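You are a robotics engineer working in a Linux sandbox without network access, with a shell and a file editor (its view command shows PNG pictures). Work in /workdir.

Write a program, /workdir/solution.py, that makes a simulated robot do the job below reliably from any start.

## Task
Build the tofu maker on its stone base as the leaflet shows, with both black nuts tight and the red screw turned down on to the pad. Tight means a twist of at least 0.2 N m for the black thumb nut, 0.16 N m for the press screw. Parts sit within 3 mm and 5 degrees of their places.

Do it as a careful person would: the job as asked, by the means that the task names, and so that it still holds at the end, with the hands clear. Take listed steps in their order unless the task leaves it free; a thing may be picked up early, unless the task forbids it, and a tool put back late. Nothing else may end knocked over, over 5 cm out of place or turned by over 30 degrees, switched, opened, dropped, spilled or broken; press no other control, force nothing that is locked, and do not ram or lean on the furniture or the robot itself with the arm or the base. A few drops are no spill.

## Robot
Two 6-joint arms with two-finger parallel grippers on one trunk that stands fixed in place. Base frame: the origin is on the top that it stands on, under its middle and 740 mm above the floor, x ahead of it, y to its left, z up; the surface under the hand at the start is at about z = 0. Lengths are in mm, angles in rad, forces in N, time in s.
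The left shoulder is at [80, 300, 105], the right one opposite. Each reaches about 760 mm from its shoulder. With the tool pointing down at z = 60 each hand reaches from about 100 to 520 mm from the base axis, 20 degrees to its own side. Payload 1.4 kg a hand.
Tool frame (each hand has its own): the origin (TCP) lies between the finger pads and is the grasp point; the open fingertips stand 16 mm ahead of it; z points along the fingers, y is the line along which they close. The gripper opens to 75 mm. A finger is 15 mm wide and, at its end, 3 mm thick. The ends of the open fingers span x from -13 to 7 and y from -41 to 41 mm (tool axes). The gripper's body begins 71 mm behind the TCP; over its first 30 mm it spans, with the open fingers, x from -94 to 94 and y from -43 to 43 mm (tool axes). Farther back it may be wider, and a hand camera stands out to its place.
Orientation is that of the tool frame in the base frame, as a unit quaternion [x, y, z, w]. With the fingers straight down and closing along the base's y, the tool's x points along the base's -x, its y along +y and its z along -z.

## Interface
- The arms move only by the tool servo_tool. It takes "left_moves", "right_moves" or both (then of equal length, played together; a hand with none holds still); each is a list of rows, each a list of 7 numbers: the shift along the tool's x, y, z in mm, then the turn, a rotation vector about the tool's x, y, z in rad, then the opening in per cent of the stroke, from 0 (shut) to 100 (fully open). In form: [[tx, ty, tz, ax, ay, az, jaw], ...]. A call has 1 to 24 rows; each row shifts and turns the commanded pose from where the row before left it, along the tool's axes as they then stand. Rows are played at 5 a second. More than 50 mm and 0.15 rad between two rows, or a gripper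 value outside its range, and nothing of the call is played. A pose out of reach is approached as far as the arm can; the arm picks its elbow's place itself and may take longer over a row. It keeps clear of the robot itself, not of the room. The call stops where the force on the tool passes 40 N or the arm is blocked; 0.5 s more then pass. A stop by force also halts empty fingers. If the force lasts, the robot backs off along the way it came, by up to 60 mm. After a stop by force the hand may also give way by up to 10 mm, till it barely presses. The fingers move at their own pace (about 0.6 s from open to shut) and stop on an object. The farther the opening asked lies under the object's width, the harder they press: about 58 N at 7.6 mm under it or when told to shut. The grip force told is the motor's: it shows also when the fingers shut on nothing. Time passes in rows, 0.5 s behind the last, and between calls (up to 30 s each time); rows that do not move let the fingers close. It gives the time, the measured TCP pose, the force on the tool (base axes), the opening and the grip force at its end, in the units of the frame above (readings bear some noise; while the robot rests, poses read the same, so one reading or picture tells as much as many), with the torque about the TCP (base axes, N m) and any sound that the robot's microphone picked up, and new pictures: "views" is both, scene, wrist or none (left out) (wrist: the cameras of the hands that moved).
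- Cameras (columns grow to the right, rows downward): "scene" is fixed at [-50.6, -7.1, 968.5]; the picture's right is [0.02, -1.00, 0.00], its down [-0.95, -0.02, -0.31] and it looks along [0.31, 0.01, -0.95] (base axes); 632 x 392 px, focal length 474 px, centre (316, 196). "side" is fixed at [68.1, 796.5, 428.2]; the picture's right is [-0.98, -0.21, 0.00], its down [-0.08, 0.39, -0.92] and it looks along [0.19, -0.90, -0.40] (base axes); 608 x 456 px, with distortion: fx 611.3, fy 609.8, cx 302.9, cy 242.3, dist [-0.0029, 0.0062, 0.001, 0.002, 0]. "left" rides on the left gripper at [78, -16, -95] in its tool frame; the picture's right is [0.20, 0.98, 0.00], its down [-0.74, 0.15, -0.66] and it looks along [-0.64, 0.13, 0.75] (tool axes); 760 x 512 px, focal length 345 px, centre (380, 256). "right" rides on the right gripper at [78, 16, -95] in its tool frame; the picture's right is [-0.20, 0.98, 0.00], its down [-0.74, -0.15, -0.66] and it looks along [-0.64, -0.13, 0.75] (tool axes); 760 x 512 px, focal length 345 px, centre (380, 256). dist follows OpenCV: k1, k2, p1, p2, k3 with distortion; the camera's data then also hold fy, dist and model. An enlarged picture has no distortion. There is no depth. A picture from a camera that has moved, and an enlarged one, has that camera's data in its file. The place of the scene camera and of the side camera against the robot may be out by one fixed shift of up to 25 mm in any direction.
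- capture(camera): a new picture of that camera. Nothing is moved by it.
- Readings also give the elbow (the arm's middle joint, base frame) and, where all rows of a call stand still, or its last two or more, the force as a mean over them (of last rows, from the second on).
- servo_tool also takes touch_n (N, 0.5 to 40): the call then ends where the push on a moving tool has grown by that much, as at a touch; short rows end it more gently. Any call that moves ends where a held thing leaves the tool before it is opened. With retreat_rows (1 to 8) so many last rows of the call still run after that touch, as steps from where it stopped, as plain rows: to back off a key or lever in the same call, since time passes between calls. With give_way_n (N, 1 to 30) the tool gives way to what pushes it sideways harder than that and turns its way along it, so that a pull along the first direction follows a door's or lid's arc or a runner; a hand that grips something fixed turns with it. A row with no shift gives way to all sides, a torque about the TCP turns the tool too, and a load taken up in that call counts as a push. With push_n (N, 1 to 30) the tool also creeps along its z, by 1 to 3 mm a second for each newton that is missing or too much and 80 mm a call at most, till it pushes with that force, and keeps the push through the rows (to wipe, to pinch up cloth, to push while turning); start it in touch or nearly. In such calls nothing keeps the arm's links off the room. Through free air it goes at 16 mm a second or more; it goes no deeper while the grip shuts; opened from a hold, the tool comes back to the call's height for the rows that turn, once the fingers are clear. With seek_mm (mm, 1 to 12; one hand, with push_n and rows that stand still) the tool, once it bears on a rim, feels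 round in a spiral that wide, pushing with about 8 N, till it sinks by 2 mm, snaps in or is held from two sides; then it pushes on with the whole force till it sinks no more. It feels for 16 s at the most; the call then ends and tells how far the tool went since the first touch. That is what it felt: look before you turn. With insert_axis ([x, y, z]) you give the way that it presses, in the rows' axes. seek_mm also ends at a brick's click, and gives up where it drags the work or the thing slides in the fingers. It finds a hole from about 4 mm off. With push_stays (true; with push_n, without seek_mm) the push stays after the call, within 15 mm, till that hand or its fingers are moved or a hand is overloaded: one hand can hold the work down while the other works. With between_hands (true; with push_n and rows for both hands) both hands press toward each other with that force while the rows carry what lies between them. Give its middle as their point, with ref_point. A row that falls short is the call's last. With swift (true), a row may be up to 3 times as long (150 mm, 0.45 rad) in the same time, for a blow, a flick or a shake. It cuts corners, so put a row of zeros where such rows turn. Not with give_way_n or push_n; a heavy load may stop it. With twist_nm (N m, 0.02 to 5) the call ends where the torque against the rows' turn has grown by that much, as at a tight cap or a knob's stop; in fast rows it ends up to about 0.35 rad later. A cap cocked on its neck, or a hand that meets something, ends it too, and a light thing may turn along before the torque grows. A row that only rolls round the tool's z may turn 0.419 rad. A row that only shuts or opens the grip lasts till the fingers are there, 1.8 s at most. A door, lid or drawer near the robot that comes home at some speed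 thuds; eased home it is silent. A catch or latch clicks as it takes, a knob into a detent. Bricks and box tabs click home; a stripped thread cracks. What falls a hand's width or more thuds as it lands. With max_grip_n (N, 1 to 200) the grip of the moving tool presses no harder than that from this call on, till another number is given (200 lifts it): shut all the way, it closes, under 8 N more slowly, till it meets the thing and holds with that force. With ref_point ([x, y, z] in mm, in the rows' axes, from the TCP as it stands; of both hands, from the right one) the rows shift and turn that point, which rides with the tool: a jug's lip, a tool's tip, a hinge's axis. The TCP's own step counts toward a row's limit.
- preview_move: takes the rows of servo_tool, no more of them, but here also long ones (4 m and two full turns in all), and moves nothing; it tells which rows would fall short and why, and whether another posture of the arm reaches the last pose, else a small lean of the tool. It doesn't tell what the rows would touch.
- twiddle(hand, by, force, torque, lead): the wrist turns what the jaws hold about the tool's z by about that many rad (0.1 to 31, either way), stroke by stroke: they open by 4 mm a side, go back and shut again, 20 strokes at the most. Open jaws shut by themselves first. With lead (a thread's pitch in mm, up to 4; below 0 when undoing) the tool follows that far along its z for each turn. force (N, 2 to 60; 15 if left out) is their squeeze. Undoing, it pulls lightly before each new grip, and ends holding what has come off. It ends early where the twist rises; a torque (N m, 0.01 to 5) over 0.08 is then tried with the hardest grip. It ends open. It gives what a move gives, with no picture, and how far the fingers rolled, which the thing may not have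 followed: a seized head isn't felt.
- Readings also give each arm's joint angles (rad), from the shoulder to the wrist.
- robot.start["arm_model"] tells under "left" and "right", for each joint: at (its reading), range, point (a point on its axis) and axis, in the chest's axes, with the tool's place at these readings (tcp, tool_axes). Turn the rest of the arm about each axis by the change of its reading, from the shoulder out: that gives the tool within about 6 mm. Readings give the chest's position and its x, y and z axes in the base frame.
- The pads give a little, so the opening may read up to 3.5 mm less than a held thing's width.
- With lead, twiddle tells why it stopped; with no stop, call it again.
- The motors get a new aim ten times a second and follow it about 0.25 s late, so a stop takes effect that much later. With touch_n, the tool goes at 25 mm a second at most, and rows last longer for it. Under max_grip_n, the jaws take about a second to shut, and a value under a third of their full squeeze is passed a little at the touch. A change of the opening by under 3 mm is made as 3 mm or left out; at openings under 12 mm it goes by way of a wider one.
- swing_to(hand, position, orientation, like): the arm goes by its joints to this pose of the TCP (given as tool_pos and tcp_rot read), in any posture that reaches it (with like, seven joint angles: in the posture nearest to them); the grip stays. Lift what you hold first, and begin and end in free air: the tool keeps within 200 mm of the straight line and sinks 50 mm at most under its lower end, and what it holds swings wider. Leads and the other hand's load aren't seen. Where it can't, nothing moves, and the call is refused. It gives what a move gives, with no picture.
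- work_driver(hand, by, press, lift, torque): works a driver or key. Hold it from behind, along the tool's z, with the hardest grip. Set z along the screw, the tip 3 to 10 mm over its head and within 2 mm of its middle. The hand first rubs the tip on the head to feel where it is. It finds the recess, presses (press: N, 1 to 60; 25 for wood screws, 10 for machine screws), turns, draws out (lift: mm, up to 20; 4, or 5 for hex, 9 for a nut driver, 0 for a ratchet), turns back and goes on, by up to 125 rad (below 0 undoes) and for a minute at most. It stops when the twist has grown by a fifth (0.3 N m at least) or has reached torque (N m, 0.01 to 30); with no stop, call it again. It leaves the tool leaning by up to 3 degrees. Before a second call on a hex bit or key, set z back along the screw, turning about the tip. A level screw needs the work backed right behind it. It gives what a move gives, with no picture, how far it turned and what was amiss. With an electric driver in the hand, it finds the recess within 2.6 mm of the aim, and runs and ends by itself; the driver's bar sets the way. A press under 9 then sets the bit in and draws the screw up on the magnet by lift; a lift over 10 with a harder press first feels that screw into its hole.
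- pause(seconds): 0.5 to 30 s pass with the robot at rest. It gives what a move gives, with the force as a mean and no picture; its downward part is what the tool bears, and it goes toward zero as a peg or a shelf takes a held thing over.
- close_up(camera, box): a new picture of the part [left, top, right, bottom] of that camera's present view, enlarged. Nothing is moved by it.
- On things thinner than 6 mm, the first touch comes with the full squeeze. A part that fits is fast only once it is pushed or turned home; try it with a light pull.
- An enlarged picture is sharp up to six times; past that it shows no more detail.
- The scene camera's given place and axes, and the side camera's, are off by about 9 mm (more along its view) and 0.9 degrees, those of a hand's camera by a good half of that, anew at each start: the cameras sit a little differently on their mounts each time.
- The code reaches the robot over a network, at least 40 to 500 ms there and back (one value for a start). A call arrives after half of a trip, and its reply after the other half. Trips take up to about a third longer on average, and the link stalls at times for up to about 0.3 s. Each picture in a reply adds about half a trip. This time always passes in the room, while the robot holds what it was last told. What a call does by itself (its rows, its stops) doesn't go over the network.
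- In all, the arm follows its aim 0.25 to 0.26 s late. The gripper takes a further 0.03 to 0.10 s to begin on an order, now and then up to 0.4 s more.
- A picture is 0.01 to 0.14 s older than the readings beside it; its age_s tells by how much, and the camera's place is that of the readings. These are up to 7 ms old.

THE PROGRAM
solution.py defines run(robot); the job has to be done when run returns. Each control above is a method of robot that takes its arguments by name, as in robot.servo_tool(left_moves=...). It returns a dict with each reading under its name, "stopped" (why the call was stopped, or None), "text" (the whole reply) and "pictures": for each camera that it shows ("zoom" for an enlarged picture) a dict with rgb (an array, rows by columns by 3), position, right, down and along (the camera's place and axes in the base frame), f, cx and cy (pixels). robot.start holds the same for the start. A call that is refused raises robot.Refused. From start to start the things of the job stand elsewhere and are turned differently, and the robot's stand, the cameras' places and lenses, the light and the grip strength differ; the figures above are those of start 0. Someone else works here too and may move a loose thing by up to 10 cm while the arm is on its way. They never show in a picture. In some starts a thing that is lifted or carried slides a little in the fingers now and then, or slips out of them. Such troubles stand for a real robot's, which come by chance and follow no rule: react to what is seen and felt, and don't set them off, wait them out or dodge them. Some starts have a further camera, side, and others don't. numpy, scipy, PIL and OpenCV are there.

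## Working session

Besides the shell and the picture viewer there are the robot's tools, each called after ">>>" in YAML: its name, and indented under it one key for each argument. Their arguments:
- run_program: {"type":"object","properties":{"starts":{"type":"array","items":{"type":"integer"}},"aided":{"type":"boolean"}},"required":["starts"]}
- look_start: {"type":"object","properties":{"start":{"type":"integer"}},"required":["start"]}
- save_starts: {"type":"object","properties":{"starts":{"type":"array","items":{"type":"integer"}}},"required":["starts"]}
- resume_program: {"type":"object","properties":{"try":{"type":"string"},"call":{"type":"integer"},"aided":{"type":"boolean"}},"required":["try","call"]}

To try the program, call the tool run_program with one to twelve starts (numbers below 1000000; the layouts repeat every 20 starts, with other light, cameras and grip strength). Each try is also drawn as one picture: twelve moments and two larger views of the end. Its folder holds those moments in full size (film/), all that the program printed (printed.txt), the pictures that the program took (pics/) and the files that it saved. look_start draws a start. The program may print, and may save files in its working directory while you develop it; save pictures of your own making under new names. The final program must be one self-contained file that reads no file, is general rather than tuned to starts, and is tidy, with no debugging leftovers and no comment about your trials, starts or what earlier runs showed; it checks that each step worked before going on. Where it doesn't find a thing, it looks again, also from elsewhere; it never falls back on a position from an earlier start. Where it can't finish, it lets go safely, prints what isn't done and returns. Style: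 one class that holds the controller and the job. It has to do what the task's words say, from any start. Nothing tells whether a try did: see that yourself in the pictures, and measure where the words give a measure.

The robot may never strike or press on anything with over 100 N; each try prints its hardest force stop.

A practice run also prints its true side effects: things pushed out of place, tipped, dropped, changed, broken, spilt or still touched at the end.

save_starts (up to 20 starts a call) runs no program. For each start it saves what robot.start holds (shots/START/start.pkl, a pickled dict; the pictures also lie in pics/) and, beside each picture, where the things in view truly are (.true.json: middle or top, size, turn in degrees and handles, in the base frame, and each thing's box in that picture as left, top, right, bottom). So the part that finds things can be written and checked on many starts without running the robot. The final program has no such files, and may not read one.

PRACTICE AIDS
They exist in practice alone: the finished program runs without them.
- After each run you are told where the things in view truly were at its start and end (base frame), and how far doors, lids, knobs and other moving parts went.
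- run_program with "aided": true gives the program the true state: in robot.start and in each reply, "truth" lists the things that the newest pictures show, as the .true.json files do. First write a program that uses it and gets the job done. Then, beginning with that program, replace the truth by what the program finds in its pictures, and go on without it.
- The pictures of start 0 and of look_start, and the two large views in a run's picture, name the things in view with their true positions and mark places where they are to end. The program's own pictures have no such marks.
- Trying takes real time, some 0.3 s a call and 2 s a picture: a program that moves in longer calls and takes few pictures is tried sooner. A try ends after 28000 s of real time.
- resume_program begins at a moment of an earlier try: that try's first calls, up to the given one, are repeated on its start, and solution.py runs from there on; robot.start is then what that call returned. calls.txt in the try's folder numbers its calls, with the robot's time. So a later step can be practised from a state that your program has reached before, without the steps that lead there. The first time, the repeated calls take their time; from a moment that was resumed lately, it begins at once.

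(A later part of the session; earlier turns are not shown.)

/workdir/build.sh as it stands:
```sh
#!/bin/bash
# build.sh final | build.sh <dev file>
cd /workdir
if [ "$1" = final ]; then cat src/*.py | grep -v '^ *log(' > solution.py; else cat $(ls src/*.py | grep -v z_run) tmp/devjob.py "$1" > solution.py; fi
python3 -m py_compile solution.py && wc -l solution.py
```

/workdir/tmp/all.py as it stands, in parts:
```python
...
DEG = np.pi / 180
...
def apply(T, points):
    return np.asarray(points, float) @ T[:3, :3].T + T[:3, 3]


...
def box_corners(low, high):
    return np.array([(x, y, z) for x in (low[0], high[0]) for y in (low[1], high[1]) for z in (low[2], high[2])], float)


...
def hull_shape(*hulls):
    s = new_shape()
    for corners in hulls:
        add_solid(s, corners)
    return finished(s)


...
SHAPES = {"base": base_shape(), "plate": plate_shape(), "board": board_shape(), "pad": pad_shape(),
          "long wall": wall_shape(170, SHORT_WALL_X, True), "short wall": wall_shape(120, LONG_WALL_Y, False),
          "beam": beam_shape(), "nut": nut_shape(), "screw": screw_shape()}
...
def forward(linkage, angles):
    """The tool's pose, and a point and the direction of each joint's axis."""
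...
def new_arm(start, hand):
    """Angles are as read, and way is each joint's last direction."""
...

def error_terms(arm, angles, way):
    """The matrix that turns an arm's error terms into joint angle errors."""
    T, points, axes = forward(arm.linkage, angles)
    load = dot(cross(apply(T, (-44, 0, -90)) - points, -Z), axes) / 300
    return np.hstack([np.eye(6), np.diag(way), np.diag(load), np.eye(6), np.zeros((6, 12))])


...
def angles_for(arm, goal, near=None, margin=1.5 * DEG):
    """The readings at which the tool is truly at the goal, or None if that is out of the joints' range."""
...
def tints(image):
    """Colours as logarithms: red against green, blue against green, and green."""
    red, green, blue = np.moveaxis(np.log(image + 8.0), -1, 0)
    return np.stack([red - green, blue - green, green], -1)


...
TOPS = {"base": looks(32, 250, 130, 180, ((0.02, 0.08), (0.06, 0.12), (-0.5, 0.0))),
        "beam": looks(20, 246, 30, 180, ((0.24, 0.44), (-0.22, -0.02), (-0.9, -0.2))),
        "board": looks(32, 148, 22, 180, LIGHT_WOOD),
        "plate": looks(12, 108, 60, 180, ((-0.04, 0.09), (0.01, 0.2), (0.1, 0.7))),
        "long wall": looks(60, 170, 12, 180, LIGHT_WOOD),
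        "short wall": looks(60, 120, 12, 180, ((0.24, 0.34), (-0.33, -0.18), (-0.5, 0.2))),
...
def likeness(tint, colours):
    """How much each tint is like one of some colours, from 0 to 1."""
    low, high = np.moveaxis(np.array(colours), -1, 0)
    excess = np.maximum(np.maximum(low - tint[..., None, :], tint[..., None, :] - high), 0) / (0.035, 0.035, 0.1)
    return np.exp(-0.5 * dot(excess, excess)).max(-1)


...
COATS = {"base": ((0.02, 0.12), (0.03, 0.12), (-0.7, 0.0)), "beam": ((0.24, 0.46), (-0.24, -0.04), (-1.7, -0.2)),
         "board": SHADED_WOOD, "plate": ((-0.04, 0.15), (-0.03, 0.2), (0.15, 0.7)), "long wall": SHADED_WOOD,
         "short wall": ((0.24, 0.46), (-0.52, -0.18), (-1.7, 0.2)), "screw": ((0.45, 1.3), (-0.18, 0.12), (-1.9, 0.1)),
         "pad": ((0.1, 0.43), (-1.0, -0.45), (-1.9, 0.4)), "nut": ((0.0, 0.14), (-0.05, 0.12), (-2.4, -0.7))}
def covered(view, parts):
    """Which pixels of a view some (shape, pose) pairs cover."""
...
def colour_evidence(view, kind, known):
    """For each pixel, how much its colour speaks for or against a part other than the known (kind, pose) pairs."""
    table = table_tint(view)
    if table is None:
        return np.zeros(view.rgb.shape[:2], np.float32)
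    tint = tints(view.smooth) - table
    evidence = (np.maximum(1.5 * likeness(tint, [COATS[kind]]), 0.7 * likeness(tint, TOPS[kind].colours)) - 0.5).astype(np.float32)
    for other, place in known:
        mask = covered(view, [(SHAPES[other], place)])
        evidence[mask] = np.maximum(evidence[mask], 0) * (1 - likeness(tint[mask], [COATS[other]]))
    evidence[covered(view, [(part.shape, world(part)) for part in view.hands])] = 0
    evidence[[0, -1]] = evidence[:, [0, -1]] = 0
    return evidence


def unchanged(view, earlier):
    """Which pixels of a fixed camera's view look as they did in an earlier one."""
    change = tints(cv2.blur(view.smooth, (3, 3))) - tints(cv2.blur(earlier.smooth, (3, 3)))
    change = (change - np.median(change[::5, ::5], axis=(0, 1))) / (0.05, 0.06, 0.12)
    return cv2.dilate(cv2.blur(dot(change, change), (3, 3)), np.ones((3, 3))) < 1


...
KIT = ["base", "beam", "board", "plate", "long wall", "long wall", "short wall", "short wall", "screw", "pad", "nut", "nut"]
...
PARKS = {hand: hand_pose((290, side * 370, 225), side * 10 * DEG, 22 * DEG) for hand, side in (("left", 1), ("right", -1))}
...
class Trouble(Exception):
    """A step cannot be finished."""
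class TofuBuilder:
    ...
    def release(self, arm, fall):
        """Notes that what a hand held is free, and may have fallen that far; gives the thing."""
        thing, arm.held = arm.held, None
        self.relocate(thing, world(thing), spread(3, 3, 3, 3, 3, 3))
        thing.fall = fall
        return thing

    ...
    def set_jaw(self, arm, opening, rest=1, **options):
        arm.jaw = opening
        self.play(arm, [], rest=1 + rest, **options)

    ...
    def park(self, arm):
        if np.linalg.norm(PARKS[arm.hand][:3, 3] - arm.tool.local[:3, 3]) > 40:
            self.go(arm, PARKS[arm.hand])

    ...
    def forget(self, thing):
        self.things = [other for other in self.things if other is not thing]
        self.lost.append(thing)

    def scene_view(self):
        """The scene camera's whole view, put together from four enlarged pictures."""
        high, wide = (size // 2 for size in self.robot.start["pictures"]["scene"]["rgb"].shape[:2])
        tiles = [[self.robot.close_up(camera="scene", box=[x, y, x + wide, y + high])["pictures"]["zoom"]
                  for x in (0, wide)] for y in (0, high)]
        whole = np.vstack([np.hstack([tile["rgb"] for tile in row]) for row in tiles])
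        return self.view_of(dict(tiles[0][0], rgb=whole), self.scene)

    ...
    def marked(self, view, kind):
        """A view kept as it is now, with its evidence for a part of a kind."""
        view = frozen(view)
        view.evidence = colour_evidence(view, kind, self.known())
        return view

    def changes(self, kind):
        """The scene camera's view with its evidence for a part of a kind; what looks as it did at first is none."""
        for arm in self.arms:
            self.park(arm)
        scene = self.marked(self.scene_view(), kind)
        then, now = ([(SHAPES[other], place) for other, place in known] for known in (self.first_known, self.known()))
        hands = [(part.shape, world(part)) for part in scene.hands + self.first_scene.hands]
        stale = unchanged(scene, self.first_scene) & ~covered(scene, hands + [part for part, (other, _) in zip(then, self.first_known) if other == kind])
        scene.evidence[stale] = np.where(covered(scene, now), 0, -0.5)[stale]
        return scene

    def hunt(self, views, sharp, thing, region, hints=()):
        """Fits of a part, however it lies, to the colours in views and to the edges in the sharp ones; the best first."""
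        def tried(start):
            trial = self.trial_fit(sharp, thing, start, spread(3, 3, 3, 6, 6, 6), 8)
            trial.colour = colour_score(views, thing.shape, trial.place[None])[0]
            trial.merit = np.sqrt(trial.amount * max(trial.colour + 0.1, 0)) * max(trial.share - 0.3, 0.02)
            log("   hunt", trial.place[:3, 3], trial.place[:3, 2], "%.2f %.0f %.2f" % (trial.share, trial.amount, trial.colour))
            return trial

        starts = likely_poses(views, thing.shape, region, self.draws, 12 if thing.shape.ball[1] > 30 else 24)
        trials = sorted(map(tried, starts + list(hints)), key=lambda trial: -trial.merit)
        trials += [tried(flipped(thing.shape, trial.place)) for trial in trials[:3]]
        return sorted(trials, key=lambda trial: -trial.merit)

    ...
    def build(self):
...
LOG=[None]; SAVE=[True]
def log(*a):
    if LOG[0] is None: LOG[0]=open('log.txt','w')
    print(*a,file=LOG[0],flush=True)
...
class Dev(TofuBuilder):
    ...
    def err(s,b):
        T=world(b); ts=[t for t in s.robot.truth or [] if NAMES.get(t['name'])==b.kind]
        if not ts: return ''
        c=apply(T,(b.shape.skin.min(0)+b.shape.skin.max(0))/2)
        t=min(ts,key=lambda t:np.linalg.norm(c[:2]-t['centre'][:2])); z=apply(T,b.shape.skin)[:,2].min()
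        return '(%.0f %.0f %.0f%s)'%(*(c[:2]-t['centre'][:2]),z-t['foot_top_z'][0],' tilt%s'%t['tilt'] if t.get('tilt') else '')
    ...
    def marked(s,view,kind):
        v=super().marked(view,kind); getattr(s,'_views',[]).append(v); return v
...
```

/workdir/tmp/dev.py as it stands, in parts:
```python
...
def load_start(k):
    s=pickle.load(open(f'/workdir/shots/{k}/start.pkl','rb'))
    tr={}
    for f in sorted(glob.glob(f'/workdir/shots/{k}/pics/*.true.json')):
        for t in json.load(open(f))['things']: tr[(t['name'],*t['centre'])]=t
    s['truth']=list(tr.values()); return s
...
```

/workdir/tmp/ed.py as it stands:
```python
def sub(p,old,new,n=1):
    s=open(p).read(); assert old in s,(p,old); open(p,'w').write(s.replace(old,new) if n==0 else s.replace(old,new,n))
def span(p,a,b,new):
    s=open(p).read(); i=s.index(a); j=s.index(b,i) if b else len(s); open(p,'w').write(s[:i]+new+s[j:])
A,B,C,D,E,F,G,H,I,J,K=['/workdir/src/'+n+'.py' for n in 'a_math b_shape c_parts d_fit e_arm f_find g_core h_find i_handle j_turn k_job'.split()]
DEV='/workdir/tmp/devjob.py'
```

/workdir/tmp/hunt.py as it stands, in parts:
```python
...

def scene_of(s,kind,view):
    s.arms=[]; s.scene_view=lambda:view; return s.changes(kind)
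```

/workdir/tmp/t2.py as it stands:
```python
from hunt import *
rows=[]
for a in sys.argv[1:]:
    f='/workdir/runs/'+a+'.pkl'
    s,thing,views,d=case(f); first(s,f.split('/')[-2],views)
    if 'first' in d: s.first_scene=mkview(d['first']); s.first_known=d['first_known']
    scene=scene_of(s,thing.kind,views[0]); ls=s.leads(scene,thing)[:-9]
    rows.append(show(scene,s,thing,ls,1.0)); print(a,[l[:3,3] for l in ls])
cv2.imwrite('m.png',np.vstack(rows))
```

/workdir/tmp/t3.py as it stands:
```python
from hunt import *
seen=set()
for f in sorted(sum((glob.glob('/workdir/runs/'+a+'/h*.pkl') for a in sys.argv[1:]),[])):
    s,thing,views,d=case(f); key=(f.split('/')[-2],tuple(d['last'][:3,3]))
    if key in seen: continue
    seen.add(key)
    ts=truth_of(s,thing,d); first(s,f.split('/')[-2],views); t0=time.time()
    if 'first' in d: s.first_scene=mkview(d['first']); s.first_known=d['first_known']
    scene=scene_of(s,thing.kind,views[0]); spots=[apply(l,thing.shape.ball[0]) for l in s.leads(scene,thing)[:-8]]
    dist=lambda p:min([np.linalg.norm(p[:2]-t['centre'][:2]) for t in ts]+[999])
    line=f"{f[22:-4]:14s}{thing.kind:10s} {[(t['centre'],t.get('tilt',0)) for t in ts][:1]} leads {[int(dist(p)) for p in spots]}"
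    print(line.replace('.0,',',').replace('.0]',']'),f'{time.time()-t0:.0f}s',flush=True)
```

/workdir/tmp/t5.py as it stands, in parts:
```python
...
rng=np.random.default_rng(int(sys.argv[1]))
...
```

View /workdir/tmp/m.png

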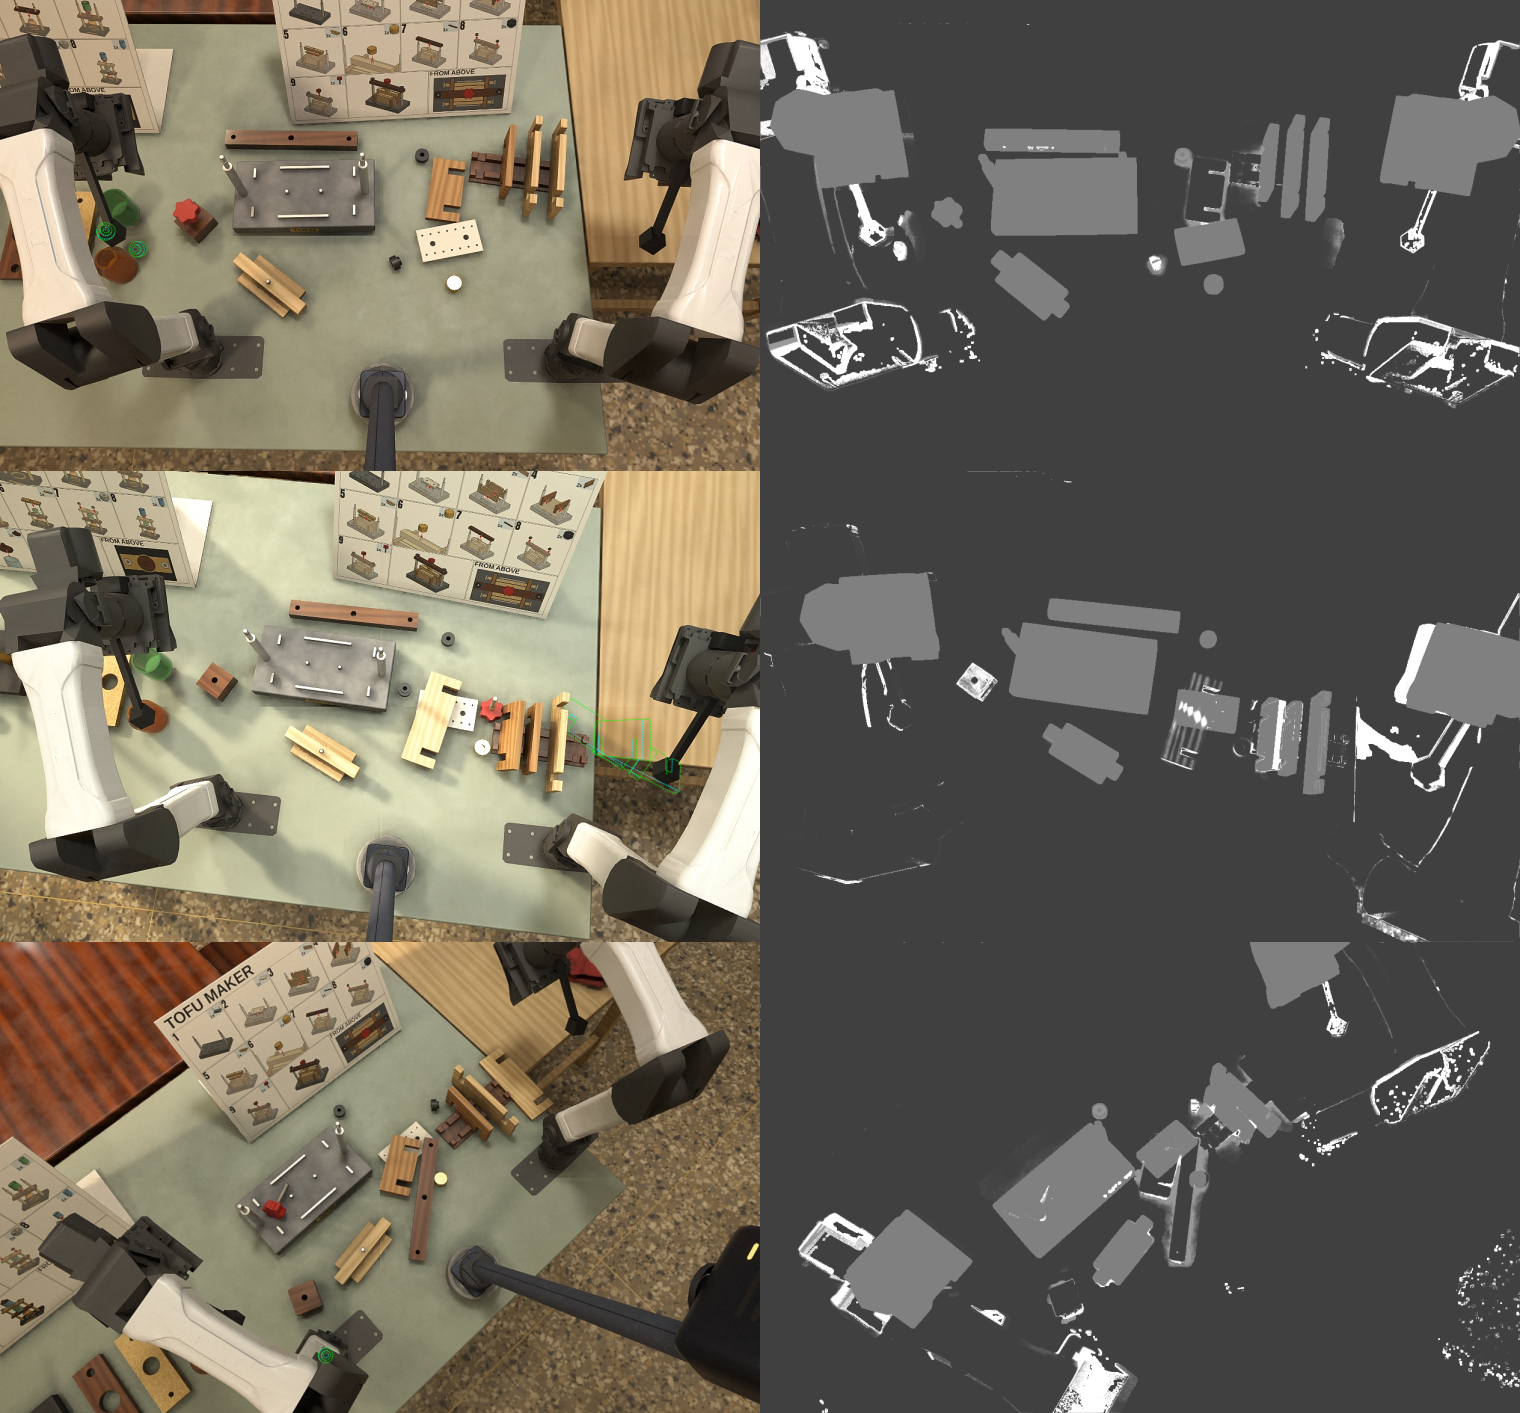

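```bash
cd /workdir && cat > tmp/e43.py <<'EOF'
from ed import *
sub(F,'''    tint = tints(view.smooth) - table
    evidence = (np.maximum(1.5 * likeness(tint, [COATS[kind]]), 0.7 * likeness(tint, TOPS[kind].colours)) - 0.5).astype(np.float32)
''','''    tint = tints(view.smooth) - table
    unclipped = np.where((view.smooth[..., :1] > 243) & (X > 0), np.maximum(tint, COATS[kind][0][0]), tint)
    alike = np.maximum(likeness(unclipped, [COATS[kind]]), 0.45 * likeness(tint, TOPS[kind].colours))
    evidence = (1.5 * alike - 0.5).astype(np.float32)
''')
sub(E,'''def error_terms(''','''def limbs_of(arm):
    """A generous shape round a whole arm as it stands, in the base frame."""
    joints = np.vstack([forward(arm.linkage, arm.angles)[1], apply(arm.tool.local, [(-40, 0, -70), (60, 0, -110)])])
    sizes = (60, 65, 65, 65, 65, 65, 55, 35)
    lumps = [box_corners(joint - size, joint + size) for joint, size in zip(joints, sizes)]
    return hull_shape(*(np.vstack(pair) for pair in zip(lumps, lumps[1:])))


def error_terms(''')
span(H,'    def changes(','    def hunt(','''    def changes(self, kind):
        """The scene camera's view with its evidence for a part of a kind; what looks as it did at first is none."""
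        for arm in self.arms:
            self.park(arm)
        scene = self.marked(self.scene_view(), kind)
        once = covered(scene, [(SHAPES[kind], place) for other, place in self.first_known if other == kind])
        stale = unchanged(scene, self.first_scene) & ~once
        scene.evidence[stale] = np.where(covered(scene, [(thing.shape, thing.local) for thing in self.things]), 0, -0.5)[stale]
        scene.evidence[covered(scene, [(limbs_of(arm), np.eye(4)) for arm in self.arms])] = 0
        return scene

''')
EOF
cd tmp && python3 e43.py && python3 - <<'EOF'
s=open('hunt.py').read()
s=s[:s.index('def scene_of')]+'''def scene_of(s,kind,view):
    st=load_start(0); s.arms=[new_arm(st,h) for h in ('left','right')]; s.park=lambda a:None
    for a in s.arms: a.angles=angles_for(a,PARKS[a.hand]); a.tool.local=PARKS[a.hand]
    s.scene_view=lambda:view; return s.changes(kind)
'''
open('hunt.py','w').write(s)
EOF
sed -i 's/\[:-8\]/[:-9]/' t3.py; OMP_NUM_THREADS=1 python3 t2.py 033_start0/h0054 033_start9/h0100; (OMP_NUM_THREADS=1 timeout 570 python3 t3.py '033_start[0-2]' 033_start10 > o1.txt 2>&1 & OMP_NUM_THREADS=1 timeout 570 python3 t3.py '033_start[3-9]' > o2.txt 2>&1; wait); cat o1.txt o2.txt | grep -v "leads \[[0-9][],]"
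```

```text
033_start0/h0054 [array([223.3, -18.4,  15.6])]
033_start9/h0100 [array([270.1, -26.2,  19.7])]
t0/h0082      screw      [([268, 82, 28], 105)] leads [17, 3] 2s
t1/h0067      screw      [([279, -58, 47], 180)] leads [15] 1s
t1/h0090      long wall  [([324, -269, 41], 17)] leads [11] 2s
t2/h0139      nut        [([314, -46, 9], 11)] leads [149, 247] 1s
t3/h0135      screw      [([220, 97, 20], 90)] leads [54] 2s
t3/h0157      short wall [([298, -223, 41], 28)] leads [15] 2s
t4/h0066      screw      [([349, 182, 46], 73)] leads [43] 1s
t4/h0138      nut        [([302, -188, 12], 90)] leads [10] 1s
```

View /workdir/tmp/m.png

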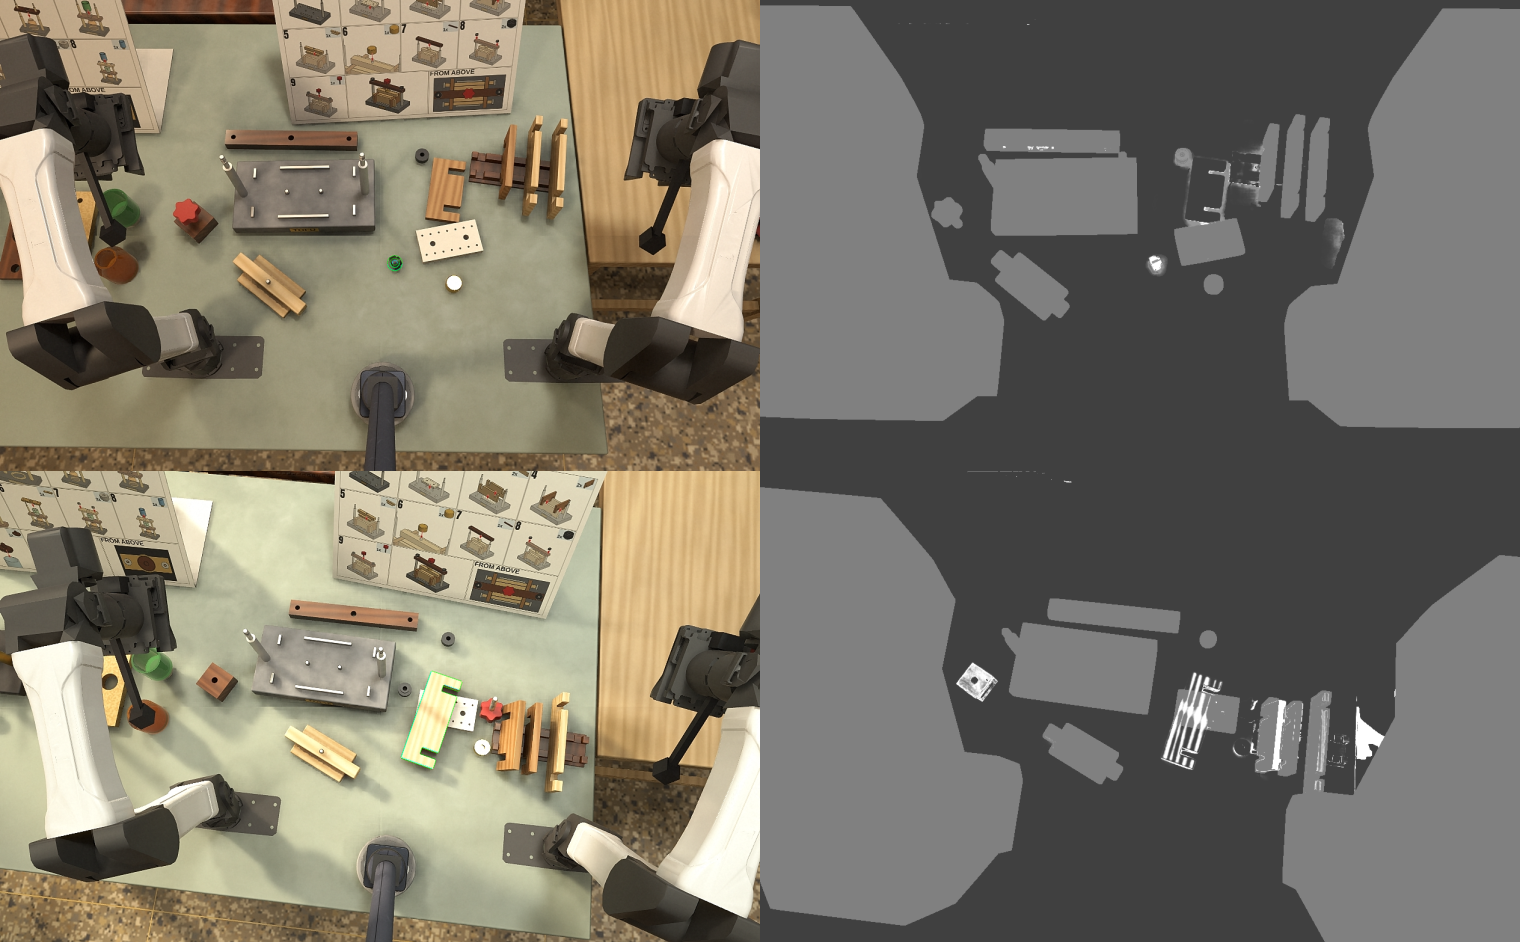

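```bash
cd /workdir && cat > tmp/e44.py <<'EOF'
from ed import *
sub(F,"0.45 * likeness(tint, TOPS[kind].colours))","0.45 * likeness(unclipped, TOPS[kind].colours))")
EOF
cd tmp && python3 e44.py && cd .. && cat > tmp/drop2.py <<'EOF'
class Drop(Dev):
    def plan(s,seed,p):
        s.rng=np.random.default_rng(seed); s.todo=[k for k in KIT[1:] if s.rng.uniform()<p.get(k,0.3)]; s.count=None
    def pick(s,arm,thing,hold):
        s.count=None
        r=super().pick(arm,thing,hold)
        if thing.kind in s.todo and not hold.slant and s.rng.uniform()<0.75 and getattr(s,'spared',None) is not thing:
            s.todo.remove(thing.kind); s.count=int(s.rng.integers(3)); s.spared=thing
        return r
    def play(s,arm,aims,*a,**k):
        if arm.held and s.count is not None and len(aims)>2:
            s.count-=1
            if s.count<0:
                s.count=None; super().play(arm,aims[:int(s.rng.integers(1,len(aims)))])
                t=s.release(arm,0); s.set_jaw(arm,min(75,arm.opening+14),rest=3); s.forget(t)
                log('DROP',t.kind,t.local[:3,3]); print('DROP',t.kind,t.local[:3,3].round().astype(int).tolist())
                raise Trouble('let go')
        return super().play(arm,aims,*a,**k)
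    def recover(s,thing):
        super().recover(thing); print(' found',thing.local[:3,3].round().astype(int).tolist(),int(np.arccos(thing.local[2,2])/DEG),s.err(thing))
def run(robot):
    s=Drop(robot); s.plan(int(abs(robot.start['left_tool_pos'][0]*10+robot.start['right_tool_pos'][2]*1000)),{'board':0.25,'beam':0.3,'plate':0.35,'pad':0.6,'screw':0.7,'nut':0.4})
    try: s.build()
    except Exception as e: traceback.print_exc(file=LOG[0]); print('CRASH',s.robot.n,repr(e))
    log('END',s.robot.n,s.robot.last['t'],time.process_time())
EOF
./build.sh tmp/drop2.py
```

```text
2504 solution.py
```

>>> run_program:
  starts: [0,1,2,3,4,6,9,10]
  aided: true

```text
start 0: the program ran to its end; ended at 2003 s after 787 calls; force stops 0; side effects: none; picture: runs/034_start0/film.png
truly, at the start (base frame, mm): tofu maker base middle [345.0, 143.0, 88.0], turned -88.0 degrees; drain plate middle [265.0, -114.0, 6.0], turned -78.0 degrees; long mould wall middle [397.0, -263.0, 40.0], turned -8.0 degrees; short mould wall middle [409.0, -176.0, 40.0], turned -8.0 degrees; long mould wall middle [391.0, -306.0, 40.0], turned -8.0 degrees; short mould wall middle [403.0, -219.0, 40.0], turned -8.0 degrees; pressing board middle [181.0, 194.0, 20.0], turned -127.0 degrees; pressure pad middle [187.0, -120.0, 8.0], turned -113.0 degrees; cross beam middle [461.0, 176.0, 10.0], turned -91.0 degrees; black thumb nut middle [340.0, -32.0, 8.0], turned -119.0 degrees; black thumb nut middle [424.0, -75.0, 8.0], turned -83.0 degrees; press screw middle [293.0, 334.0, 41.0], turned -129.0 degrees; drying rack middle [400.0, -241.0, 10.0], turned -8.0 degrees; screw stand middle [293.0, 334.0, 16.0], turned -129.0 degrees; green leaf glass middle [305.0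, 460.0, 38.0], turned -90.0 degrees; amber tea flask middle [210.0, 460.0, 33.0], turned -90.0 degrees
truly, at the end (base frame, mm): tofu maker base middle [345.0, 143.0, 88.0], turned -88.0 degrees; drain plate middle [345.0, 143.0, 38.0], turned -89.0 degrees; long mould wall middle [308.0, 142.0, 62.0], turned -89.0 degrees; short mould wall middle [343.0, 204.0, 62.0], turned -179.0 degrees; long mould wall middle [382.0, 144.0, 62.0], turned 91.0 degrees; short mould wall middle [346.0, 82.0, 62.0], turned -178.0 degrees; pressing board middle [346.0, 144.0, 100.0], turned -88.0 degrees; pressure pad middle [346.0, 144.0, 120.0], turned -131.0 degrees; cross beam middle [345.0, 143.0, 152.0], turned -89.0 degrees; black thumb nut middle [342.0, 251.0, 170.0], turned -30.0 degrees; black thumb nut middle [348.0, 35.0, 170.0], turned -54.0 degrees; press screw middle [212.0, 386.0, 35.0], turned -6.0 degrees; amber tea flask middle [210.0, 461.0, 33.0], turned -90.0 degrees; screw stand middle [292.0, 334.0, 16.0], turned -129.0 degrees; green leaf glass middle [305.0, 460.0, 38.0], turned -90.0 degrees; drying rack middle [400.0, -241.0, 10.0], turned -8.0 degrees
the plate slipped out of the right hand; trying again
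 found [263, -116, 0] 0 (1 -0 0)
DROP plate [265, -118, 68]
let go; trying again
 found [258, -119, 0] 0 (1 -0 -0)
DROP long wall [396, -263, 53]
let go; trying again
 found [396, -263, 10] 0 (2 -0 0)
the long wall slipped out of the left hand; trying again
 found [201, 9, 6] 90 (1 0 -0 tilt90)
the long wall slipped out of the right hand; trying again
 found [400, -308, 26] 90 (2 0 0 tilt90)
DROP short wall [240, -15, 93]
let go; trying again
 found [243, -74, 15] 90 (1 -0 -0 tilt90)
DROP pad [190, -118, 38]
let go; trying again
 found [191, -117, 0] 0 (2 -0 -0)
DROP nut [217, 8, 213]
let go; trying again
 found [217, 6, -1] 0 (1 -2 -2)
the screw slipped out of the left hand; trying again
CRASH 787 TypeError("unsupported operand type(s) for -: 'NoneType' and 'float'")

start 1: the program ran to its end; ended at 212 s after 53 calls; force stops 0; side effects: none; picture: runs/034_start1/film.png
truly, at the start (base frame, mm): tofu maker base middle [331.0, 126.0, 88.0], turned -90.0 degrees; drain plate middle [260.0, -80.0, 6.0], turned -102.0 degrees; long mould wall middle [324.0, -277.0, 40.0], turned -2.0 degrees; short mould wall middle [327.0, -189.0, 40.0], turned -2.0 degrees; long mould wall middle [323.0, -321.0, 40.0], turned -2.0 degrees; short mould wall middle [325.0, -233.0, 40.0], turned -2.0 degrees; pressing board middle [185.0, 210.0, 20.0], turned -74.0 degrees; pressure pad middle [181.0, -17.0, 8.0], turned -82.0 degrees; cross beam middle [449.0, 133.0, 10.0], turned -89.0 degrees; black thumb nut middle [405.0, -52.0, 8.0], turned -109.0 degrees; black thumb nut middle [456.0, -91.0, 8.0], turned -97.0 degrees; press screw middle [365.0, 339.0, 41.0], turned -98.0 degrees; screw stand middle [365.0, 339.0, 16.0], turned -98.0 degrees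; drying rack middle [325.0, -255.0, 10.0], turned -2.0 degrees; green leaf glass middle [305.0, 460.0, 38.0], turned -90.0 degrees; amber tea flask middle [210.0, 460.0, 33.0], turned -90.0 degrees
truly, at the end (base frame, mm): tofu maker base middle [331.0, 126.0, 88.0], turned -90.0 degrees; drain plate middle [344.0, 123.0, 45.0], turned -89.0 degrees; long mould wall middle [324.0, -277.0, 40.0], turned -2.0 degrees; short mould wall middle [327.0, -189.0, 40.0], turned -1.0 degrees; long mould wall middle [323.0, -321.0, 40.0], turned -2.0 degrees; short mould wall middle [325.0, -233.0, 40.0], turned -2.0 degrees; pressing board middle [185.0, 210.0, 20.0], turned -74.0 degrees; pressure pad middle [181.0, -17.0, 8.0], turned -82.0 degrees; cross beam middle [449.0, 133.0, 10.0], turned -89.0 degrees; black thumb nut middle [405.0, -52.0, 8.0], turned -109.0 degrees; black thumb nut middle [456.0, -91.0, 8.0], turned -97.0 degrees; press screw middle [365.0, 339.0, 41.0], turned -98.0 degrees; green leaf glass middle [305.0, 460.0, 38.0], turned -90.0 degrees; screw stand middle [365.0, 339.0, 16.0], turned -98.0 degrees; amber tea flask middle [210.0, 460.0, 33.0], turned -90.0 degrees; drying rack middle [325.0, -255.0, 10.0], turned -2.0 degrees
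DROP plate [336, 124, 192]
let go; trying again
 found [344, 122, 39] 12 (2 -1 -0 tilt13)
no hand can get at the plate; trying again
no hand can get at the plate; trying again
no hand can get at the plate; trying again
no hand can get at the plate; trying again
no hand can get at the plate; trying again
no hand can get at the plate; trying again
no hand can get at the plate; giving up
Not done (too many mishaps): beam, board, long wall, long wall, short wall, short wall, screw, pad, nut, nut, plate.

start 2: the program ran to its end; ended at 787 s after 324 calls; force stops 0; side effects: none; picture: runs/034_start2/film.png
truly, at the start (base frame, mm): tofu maker base middle [334.0, 134.0, 88.0], turned -97.0 degrees; drain plate middle [248.0, -87.0, 6.0], turned -92.0 degrees; long mould wall middle [237.0, -268.0, 40.0], turned -7.0 degrees; short mould wall middle [249.0, -181.0, 40.0], turned -7.0 degrees; long mould wall middle [232.0, -311.0, 40.0], turned -7.0 degrees; short mould wall middle [243.0, -224.0, 40.0], turned -7.0 degrees; pressing board middle [161.0, 127.0, 20.0], turned -105.0 degrees; pressure pad middle [147.0, -17.0, 8.0], turned -107.0 degrees; cross beam middle [447.0, 130.0, 10.0], turned -90.0 degrees; black thumb nut middle [425.0, -68.0, 8.0], turned -66.0 degrees; black thumb nut middle [312.0, -48.0, 8.0], turned -81.0 degrees; press screw middle [354.0, 335.0, 41.0], turned -100.0 degrees; screw stand middle [354.0, 335.0, 16.0], turned -100.0 degrees; drying rack middle [240.0, -246.0, 10.0], turned -7.0 degrees; green leaf glass middle [305.0, 460.0, 38.0], turned -90.0 degrees; amber tea flask middle [210.0, 460.0, 33.0], turned -90.0 degrees
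truly, at the end (base frame, mm): tofu maker base middle [334.0, 134.0, 88.0], turned -97.0 degrees; drain plate middle [335.0, 134.0, 38.0], turned 83.0 degrees; long mould wall middle [297.0, 139.0, 62.0], turned 83.0 degrees; short mould wall middle [154.0, -71.0, 6.0], turned -12.0 degrees; long mould wall middle [371.0, 130.0, 62.0], turned 83.0 degrees; short mould wall middle [243.0, -224.0, 40.0], turned -8.0 degrees; pressing board middle [161.0, 127.0, 20.0], turned -105.0 degrees; pressure pad middle [147.0, -17.0, 8.0], turned -107.0 degrees; cross beam middle [447.0, 130.0, 10.0], turned -90.0 degrees; black thumb nut middle [425.0, -68.0, 8.0], turned -66.0 degrees; black thumb nut middle [312.0, -48.0, 8.0], turned -81.0 degrees; press screw middle [354.0, 335.0, 41.0], turned -100.0 degrees; green leaf glass middle [305.0, 460.0, 38.0], turned -90.0 degrees; screw stand middle [354.0, 335.0, 16.0], turned -100.0 degrees; amber tea flask middle [210.0, 460.0, 33.0], turned -90.0 degrees; drying rack middle [240.0, -246.0, 10.0], turned -7.0 degrees
DROP plate [250, -88, 104]
let go; trying again
 found [251, -85, 0] 0 (3 -0 0)
DROP short wall [245, 29, 204]
let go; trying again
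 found [214, -36, 6] 89 (2 -1 -0 tilt90)
the right arm was stopped: out of reach; trying again
the right arm was stopped: out of reach; trying again
the right arm finds no clear way; trying again
the right arm was stopped: out of reach; trying again
the right arm was stopped: out of reach; trying again
the fingers do not get down round the short wall; trying again
the right arm was stopped: out of reach; giving up
Not done (too many mishaps): beam, board, short wall, screw, pad, nut, nut, short wall.

start 3: the program ran to its end; ended at 1589 s after 603 calls; force stops 0; side effects: none; picture: runs/034_start3/film.png
truly, at the start (base frame, mm): tofu maker base middle [333.0, 131.0, 88.0], turned -97.0 degrees; drain plate middle [301.0, -75.0, 6.0], turned -85.0 degrees; long mould wall middle [254.0, -268.0, 40.0], turned -15.0 degrees; short mould wall middle [277.0, -183.0, 40.0], turned -15.0 degrees; long mould wall middle [242.0, -310.0, 40.0], turned -15.0 degrees; short mould wall middle [265.0, -226.0, 40.0], turned -15.0 degrees; pressing board middle [178.0, 110.0, 20.0], turned -113.0 degrees; pressure pad middle [210.0, -69.0, 8.0], turned -61.0 degrees; cross beam middle [457.0, 112.0, 10.0], turned -94.0 degrees; black thumb nut middle [437.0, -67.0, 8.0], turned -83.0 degrees; black thumb nut middle [374.0, -72.0, 8.0], turned -103.0 degrees; press screw middle [292.0, 353.0, 41.0], turned -67.0 degrees; screw stand middle [292.0, 353.0, 16.0], turned -67.0 degrees; drying rack middle [259.0, -247.0, 10.0], turned -15.0 degrees; green leaf glass middle [305.0, 460.0, 38.0], turned -90.0 degrees; amber tea flask middle [210.0, 460.0, 33.0], turned -90.0 degrees
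truly, at the end (base frame, mm): tofu maker base middle [333.0, 131.0, 88.0], turned -97.0 degrees; drain plate middle [332.0, 131.0, 38.0], turned -97.0 degrees; long mould wall middle [296.0, 136.0, 62.0], turned 83.0 degrees; short mould wall middle [340.0, 192.0, 62.0], turned -7.0 degrees; long mould wall middle [369.0, 127.0, 62.0], turned 83.0 degrees; short mould wall middle [325.0, 71.0, 62.0], turned 173.0 degrees; pressing board middle [333.0, 131.0, 100.0], turned -97.0 degrees; pressure pad middle [334.0, 131.0, 120.0], turned 5.0 degrees; cross beam middle [332.0, 130.0, 152.0], turned -98.0 degrees; black thumb nut middle [319.0, 24.0, 170.0], turned -72.0 degrees; black thumb nut middle [346.0, 238.0, 170.0], turned -50.0 degrees; press screw middle [332.0, 130.0, 163.0], turned -96.0 degrees; screw stand middle [291.0, 352.0, 16.0], turned -67.0 degrees; green leaf glass middle [305.0, 460.0, 38.0], turned -90.0 degrees; amber tea flask middle [210.0, 460.0, 33.0], turned -90.0 degrees; drying rack middle [259.0, -247.0, 10.0], turned -15.0 degrees
DROP beam [458, 120, 79]
let go; trying again
 found [470, 120, -1] 0 (3 0 -1)
The tofu maker is built.

start 4: the program ran to its end; ended at 1624 s after 606 calls; force stops 0; side effects: none; picture: runs/034_start4/film.png
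truly, at the start (base frame, mm): tofu maker base middle [341.0, 132.0, 88.0], turned -89.0 degrees; drain plate middle [271.0, -80.0, 6.0], turned -90.0 degrees; long mould wall middle [234.0, -258.0, 40.0], turned 0.0 degrees; short mould wall middle [234.0, -170.0, 40.0], turned 0.0 degrees; long mould wall middle [234.0, -302.0, 40.0], turned 0.0 degrees; short mould wall middle [234.0, -214.0, 40.0], turned 0.0 degrees; pressing board middle [169.0, 125.0, 20.0], turned -80.0 degrees; pressure pad middle [180.0, -81.0, 8.0], turned -117.0 degrees; cross beam middle [447.0, 130.0, 10.0], turned -90.0 degrees; black thumb nut middle [427.0, -30.0, 8.0], turned -98.0 degrees; black thumb nut middle [422.0, -100.0, 8.0], turned -70.0 degrees; press screw middle [176.0, 264.0, 41.0], turned -110.0 degrees; green leaf glass middle [305.0, 460.0, 38.0], turned -90.0 degrees; drying rack middle [234.0, -236.0, 10.0], turned 0.0 degrees; screw stand middle [176.0, 264.0, 16.0], turned -110.0 degrees; amber tea flask middle [210.0, 460.0, 33.0], turned -90.0 degrees
truly, at the end (base frame, mm): tofu maker base middle [341.0, 132.0, 88.0], turned -89.0 degrees; drain plate middle [341.0, 132.0, 38.0], turned 91.0 degrees; long mould wall middle [304.0, 132.0, 62.0], turned -89.0 degrees; short mould wall middle [340.0, 193.0, 62.0], turned -179.0 degrees; long mould wall middle [378.0, 133.0, 62.0], turned -89.0 degrees; short mould wall middle [341.0, 72.0, 62.0], turned -180.0 degrees; pressing board middle [340.0, 132.0, 100.0], turned -89.0 degrees; pressure pad middle [340.0, 132.0, 120.0], turned -133.0 degrees; cross beam middle [340.0, 132.0, 152.0], turned -89.0 degrees; black thumb nut middle [339.0, 240.0, 170.0], turned 25.0 degrees; black thumb nut middle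 [343.0, 24.0, 170.0], turned -56.0 degrees; press screw middle [340.0, 132.0, 163.0], turned -136.0 degrees; green leaf glass middle [305.0, 460.0, 38.0], turned -90.0 degrees; amber tea flask middle [210.0, 460.0, 33.0], turned -90.0 degrees; drying rack middle [234.0, -236.0, 10.0], turned 0.0 degrees; screw stand middle [175.0, 265.0, 16.0], turned -110.0 degrees
DROP short wall [229, -20, 21]
let go; trying again
 found [225, -37, 0] 0 (1 -1 0)
DROP short wall [231, -25, 96]
let go; trying again
 found [232, -21, 0] 0 (0 -1 -0)
The tofu maker is built.

start 6: the program ran to its end; ended at 1705 s after 652 calls; force stops 0; side effects: none; picture: runs/034_start6/film.png
truly, at the start (base frame, mm): tofu maker base middle [339.0, 141.0, 88.0], turned -94.0 degrees; drain plate middle [293.0, -84.0, 6.0], turned -87.0 degrees; long mould wall middle [243.0, -269.0, 40.0], turned -13.0 degrees; short mould wall middle [262.0, -183.0, 40.0], turned -13.0 degrees; long mould wall middle [233.0, -312.0, 40.0], turned -13.0 degrees; short mould wall middle [253.0, -226.0, 40.0], turned -13.0 degrees; pressing board middle [191.0, 89.0, 20.0], turned -114.0 degrees; pressure pad middle [172.0, -58.0, 8.0], turned -62.0 degrees; cross beam middle [460.0, 119.0, 10.0], turned -88.0 degrees; black thumb nut middle [377.0, -52.0, 8.0], turned -106.0 degrees; black thumb nut middle [430.0, -124.0, 8.0], turned -107.0 degrees; press screw middle [176.0, 263.0, 41.0], turned -60.0 degrees; drying rack middle [248.0, -247.0, 10.0], turned -13.0 degrees; green leaf glass middle [305.0, 460.0, 38.0], turned -90.0 degrees; screw stand middle [176.0, 263.0, 16.0], turned -60.0 degrees; amber tea flask middle [210.0, 460.0, 33.0], turned -90.0 degrees
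truly, at the end (base frame, mm): tofu maker base middle [339.0, 141.0, 88.0], turned -94.0 degrees; drain plate middle [338.0, 140.0, 38.0], turned -94.0 degrees; long mould wall middle [302.0, 143.0, 62.0], turned -94.0 degrees; short mould wall middle [343.0, 201.0, 62.0], turned 176.0 degrees; long mould wall middle [376.0, 138.0, 62.0], turned 86.0 degrees; short mould wall middle [334.0, 79.0, 62.0], turned 176.0 degrees; pressing board middle [338.0, 141.0, 100.0], turned 86.0 degrees; pressure pad middle [338.0, 141.0, 120.0], turned -81.0 degrees; cross beam middle [339.0, 140.0, 152.0], turned -94.0 degrees; black thumb nut middle [346.0, 249.0, 170.0], turned -90.0 degrees; black thumb nut middle [332.0, 33.0, 170.0], turned -84.0 degrees; press screw middle [339.0, 140.0, 163.0], turned -126.0 degrees; green leaf glass middle [305.0, 460.0, 38.0], turned -90.0 degrees; amber tea flask middle [210.0, 460.0, 33.0], turned -90.0 degrees; drying rack middle [247.0, -248.0, 10.0], turned -13.0 degrees; screw stand middle [176.0, 261.0, 16.0], turned -60.0 degrees
DROP long wall [243, -270, 81]
let go; trying again
 found [242, -269, 10] 0 (2 -1 0)
The tofu maker is built.

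start 9: the program ran to its end; ended at 2095 s after 774 calls; force stops 0; side effects: none; picture: runs/034_start9/film.png
truly, at the start (base frame, mm): tofu maker base middle [338.0, 152.0, 88.0], turned -92.0 degrees; drain plate middle [282.0, -81.0, 6.0], turned -93.0 degrees; long mould wall middle [239.0, -274.0, 40.0], turned -2.0 degrees; short mould wall middle [242.0, -186.0, 40.0], turned -2.0 degrees; long mould wall middle [237.0, -318.0, 40.0], turned -2.0 degrees; short mould wall middle [241.0, -230.0, 40.0], turned -2.0 degrees; pressing board middle [181.0, 135.0, 20.0], turned -115.0 degrees; pressure pad middle [214.0, -44.0, 8.0], turned -57.0 degrees; cross beam middle [450.0, 112.0, 10.0], turned -91.0 degrees; black thumb nut middle [420.0, -72.0, 8.0], turned -83.0 degrees; black thumb nut middle [359.0, -55.0, 8.0], turned -69.0 degrees; press screw middle [292.0, 348.0, 41.0], turned -118.0 degrees; screw stand middle [292.0, 348.0, 16.0], turned -118.0 degrees; drying rack middle [240.0, -252.0, 10.0], turned -2.0 degrees; green leaf glass middle [305.0, 460.0, 38.0], turned -90.0 degrees; amber tea flask middle [210.0, 460.0, 33.0], turned -90.0 degrees
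truly, at the end (base frame, mm): tofu maker base middle [337.0, 152.0, 88.0], turned -92.0 degrees; drain plate middle [337.0, 152.0, 38.0], turned -92.0 degrees; long mould wall middle [300.0, 154.0, 62.0], turned 88.0 degrees; short mould wall middle [339.0, 213.0, 62.0], turned 177.0 degrees; long mould wall middle [373.0, 150.0, 62.0], turned 88.0 degrees; short mould wall middle [334.0, 91.0, 62.0], turned 177.0 degrees; pressing board middle [338.0, 152.0, 100.0], turned -92.0 degrees; pressure pad middle [337.0, 153.0, 120.0], turned -86.0 degrees; cross beam middle [337.0, 153.0, 152.0], turned -92.0 degrees; black thumb nut middle [334.0, 44.0, 170.0], turned -67.0 degrees; black thumb nut middle [341.0, 260.0, 170.0], turned -11.0 degrees; press screw middle [337.0, 153.0, 163.0], turned 175.0 degrees; screw stand middle [291.0, 349.0, 16.0], turned -118.0 degrees; green leaf glass middle [305.0, 460.0, 38.0], turned -90.0 degrees; amber tea flask middle [210.0, 460.0, 33.0], turned -90.0 degrees; drying rack middle [240.0, -252.0, 10.0], turned -2.0 degrees
DROP short wall [190, 1, 24]
let go; trying again
 found [188, 0, 0] 0 (1 -2 0)
DROP board [180, 134, 112]
let go; trying again
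 found [186, 126, 0] 0 (0 -3 0)
DROP pad [339, 150, 139]
let go; trying again
 found [338, 151, 112] 0 (1 -2 0)
DROP nut [363, -55, 109]
let go; trying again
 found [364, -56, 0] 0 (2 -2 -0)
DROP screw [316, 276, 200]
let go; trying again
 found [389, 417, 70] 179 (-1 -1 0 tilt180)
The tofu maker is built.

start 10: the program ran to its end; ended at 1568 s after 649 calls; force stops 0; side effects: none; picture: runs/034_start10/film.png
truly, at the start (base frame, mm): tofu maker base middle [349.0, 130.0, 88.0], turned -90.0 degrees; drain plate middle [224.0, -18.0, 6.0], turned -90.0 degrees; long mould wall middle [316.0, -269.0, 40.0], turned 5.0 degrees; short mould wall middle [307.0, -182.0, 40.0], turned 5.0 degrees; long mould wall middle [320.0, -313.0, 40.0], turned 5.0 degrees; short mould wall middle [311.0, -226.0, 40.0], turned 5.0 degrees; pressing board middle [216.0, 187.0, 20.0], turned -84.0 degrees; pressure pad middle [160.0, -8.0, 8.0], turned -70.0 degrees; cross beam middle [447.0, 130.0, 10.0], turned -90.0 degrees; black thumb nut middle [439.0, -38.0, 8.0], turned -86.0 degrees; black thumb nut middle [293.0, -69.0, 8.0], turned -81.0 degrees; press screw middle [329.0, 346.0, 41.0], turned -76.0 degrees; screw stand middle [329.0, 346.0, 16.0], turned -76.0 degrees; drying rack middle [313.0, -248.0, 10.0], turned 5.0 degrees; green leaf glass middle [305.0, 460.0, 38.0], turned -90.0 degrees; tofu maker leaflet middle [600.0, -58.0, 133.0], turned -86.0 degrees
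truly, at the end (base frame, mm): tofu maker base middle [348.0, 130.0, 88.0], turned -90.0 degrees; drain plate middle [348.0, 130.0, 38.0], turned -90.0 degrees; long mould wall middle [312.0, 131.0, 62.0], turned 90.0 degrees; short mould wall middle [349.0, 191.0, 62.0], turned 179.0 degrees; long mould wall middle [386.0, 129.0, 62.0], turned 90.0 degrees; short mould wall middle [349.0, 69.0, 62.0], turned 179.0 degrees; pressing board middle [349.0, 130.0, 100.0], turned -90.0 degrees; pressure pad middle [349.0, 131.0, 120.0], turned -80.0 degrees; cross beam middle [348.0, 130.0, 152.0], turned -90.0 degrees; black thumb nut middle [349.0, 238.0, 170.0], turned -81.0 degrees; black thumb nut middle [348.0, 22.0, 170.0], turned -43.0 degrees; press screw middle [348.0, 130.0, 163.0], turned 165.0 degrees; screw stand middle [328.0, 346.0, 16.0], turned -76.0 degrees; green leaf glass middle [305.0, 460.0, 38.0], turned -90.0 degrees; amber tea flask middle [210.0, 460.0, 33.0], turned -90.0 degrees; drying rack middle [313.0, -248.0, 10.0], turned 5.0 degrees
the plate is not seen where it was; trying again
DROP short wall [248, -28, 97]
let go; trying again
 found [234, -73, 0] 0 (1 -1 -0)
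DROP screw [329, 343, 139]
let go; trying again
 found [329, 344, 26] 18 (0 -1 6 tilt18)
The tofu maker is built.
```

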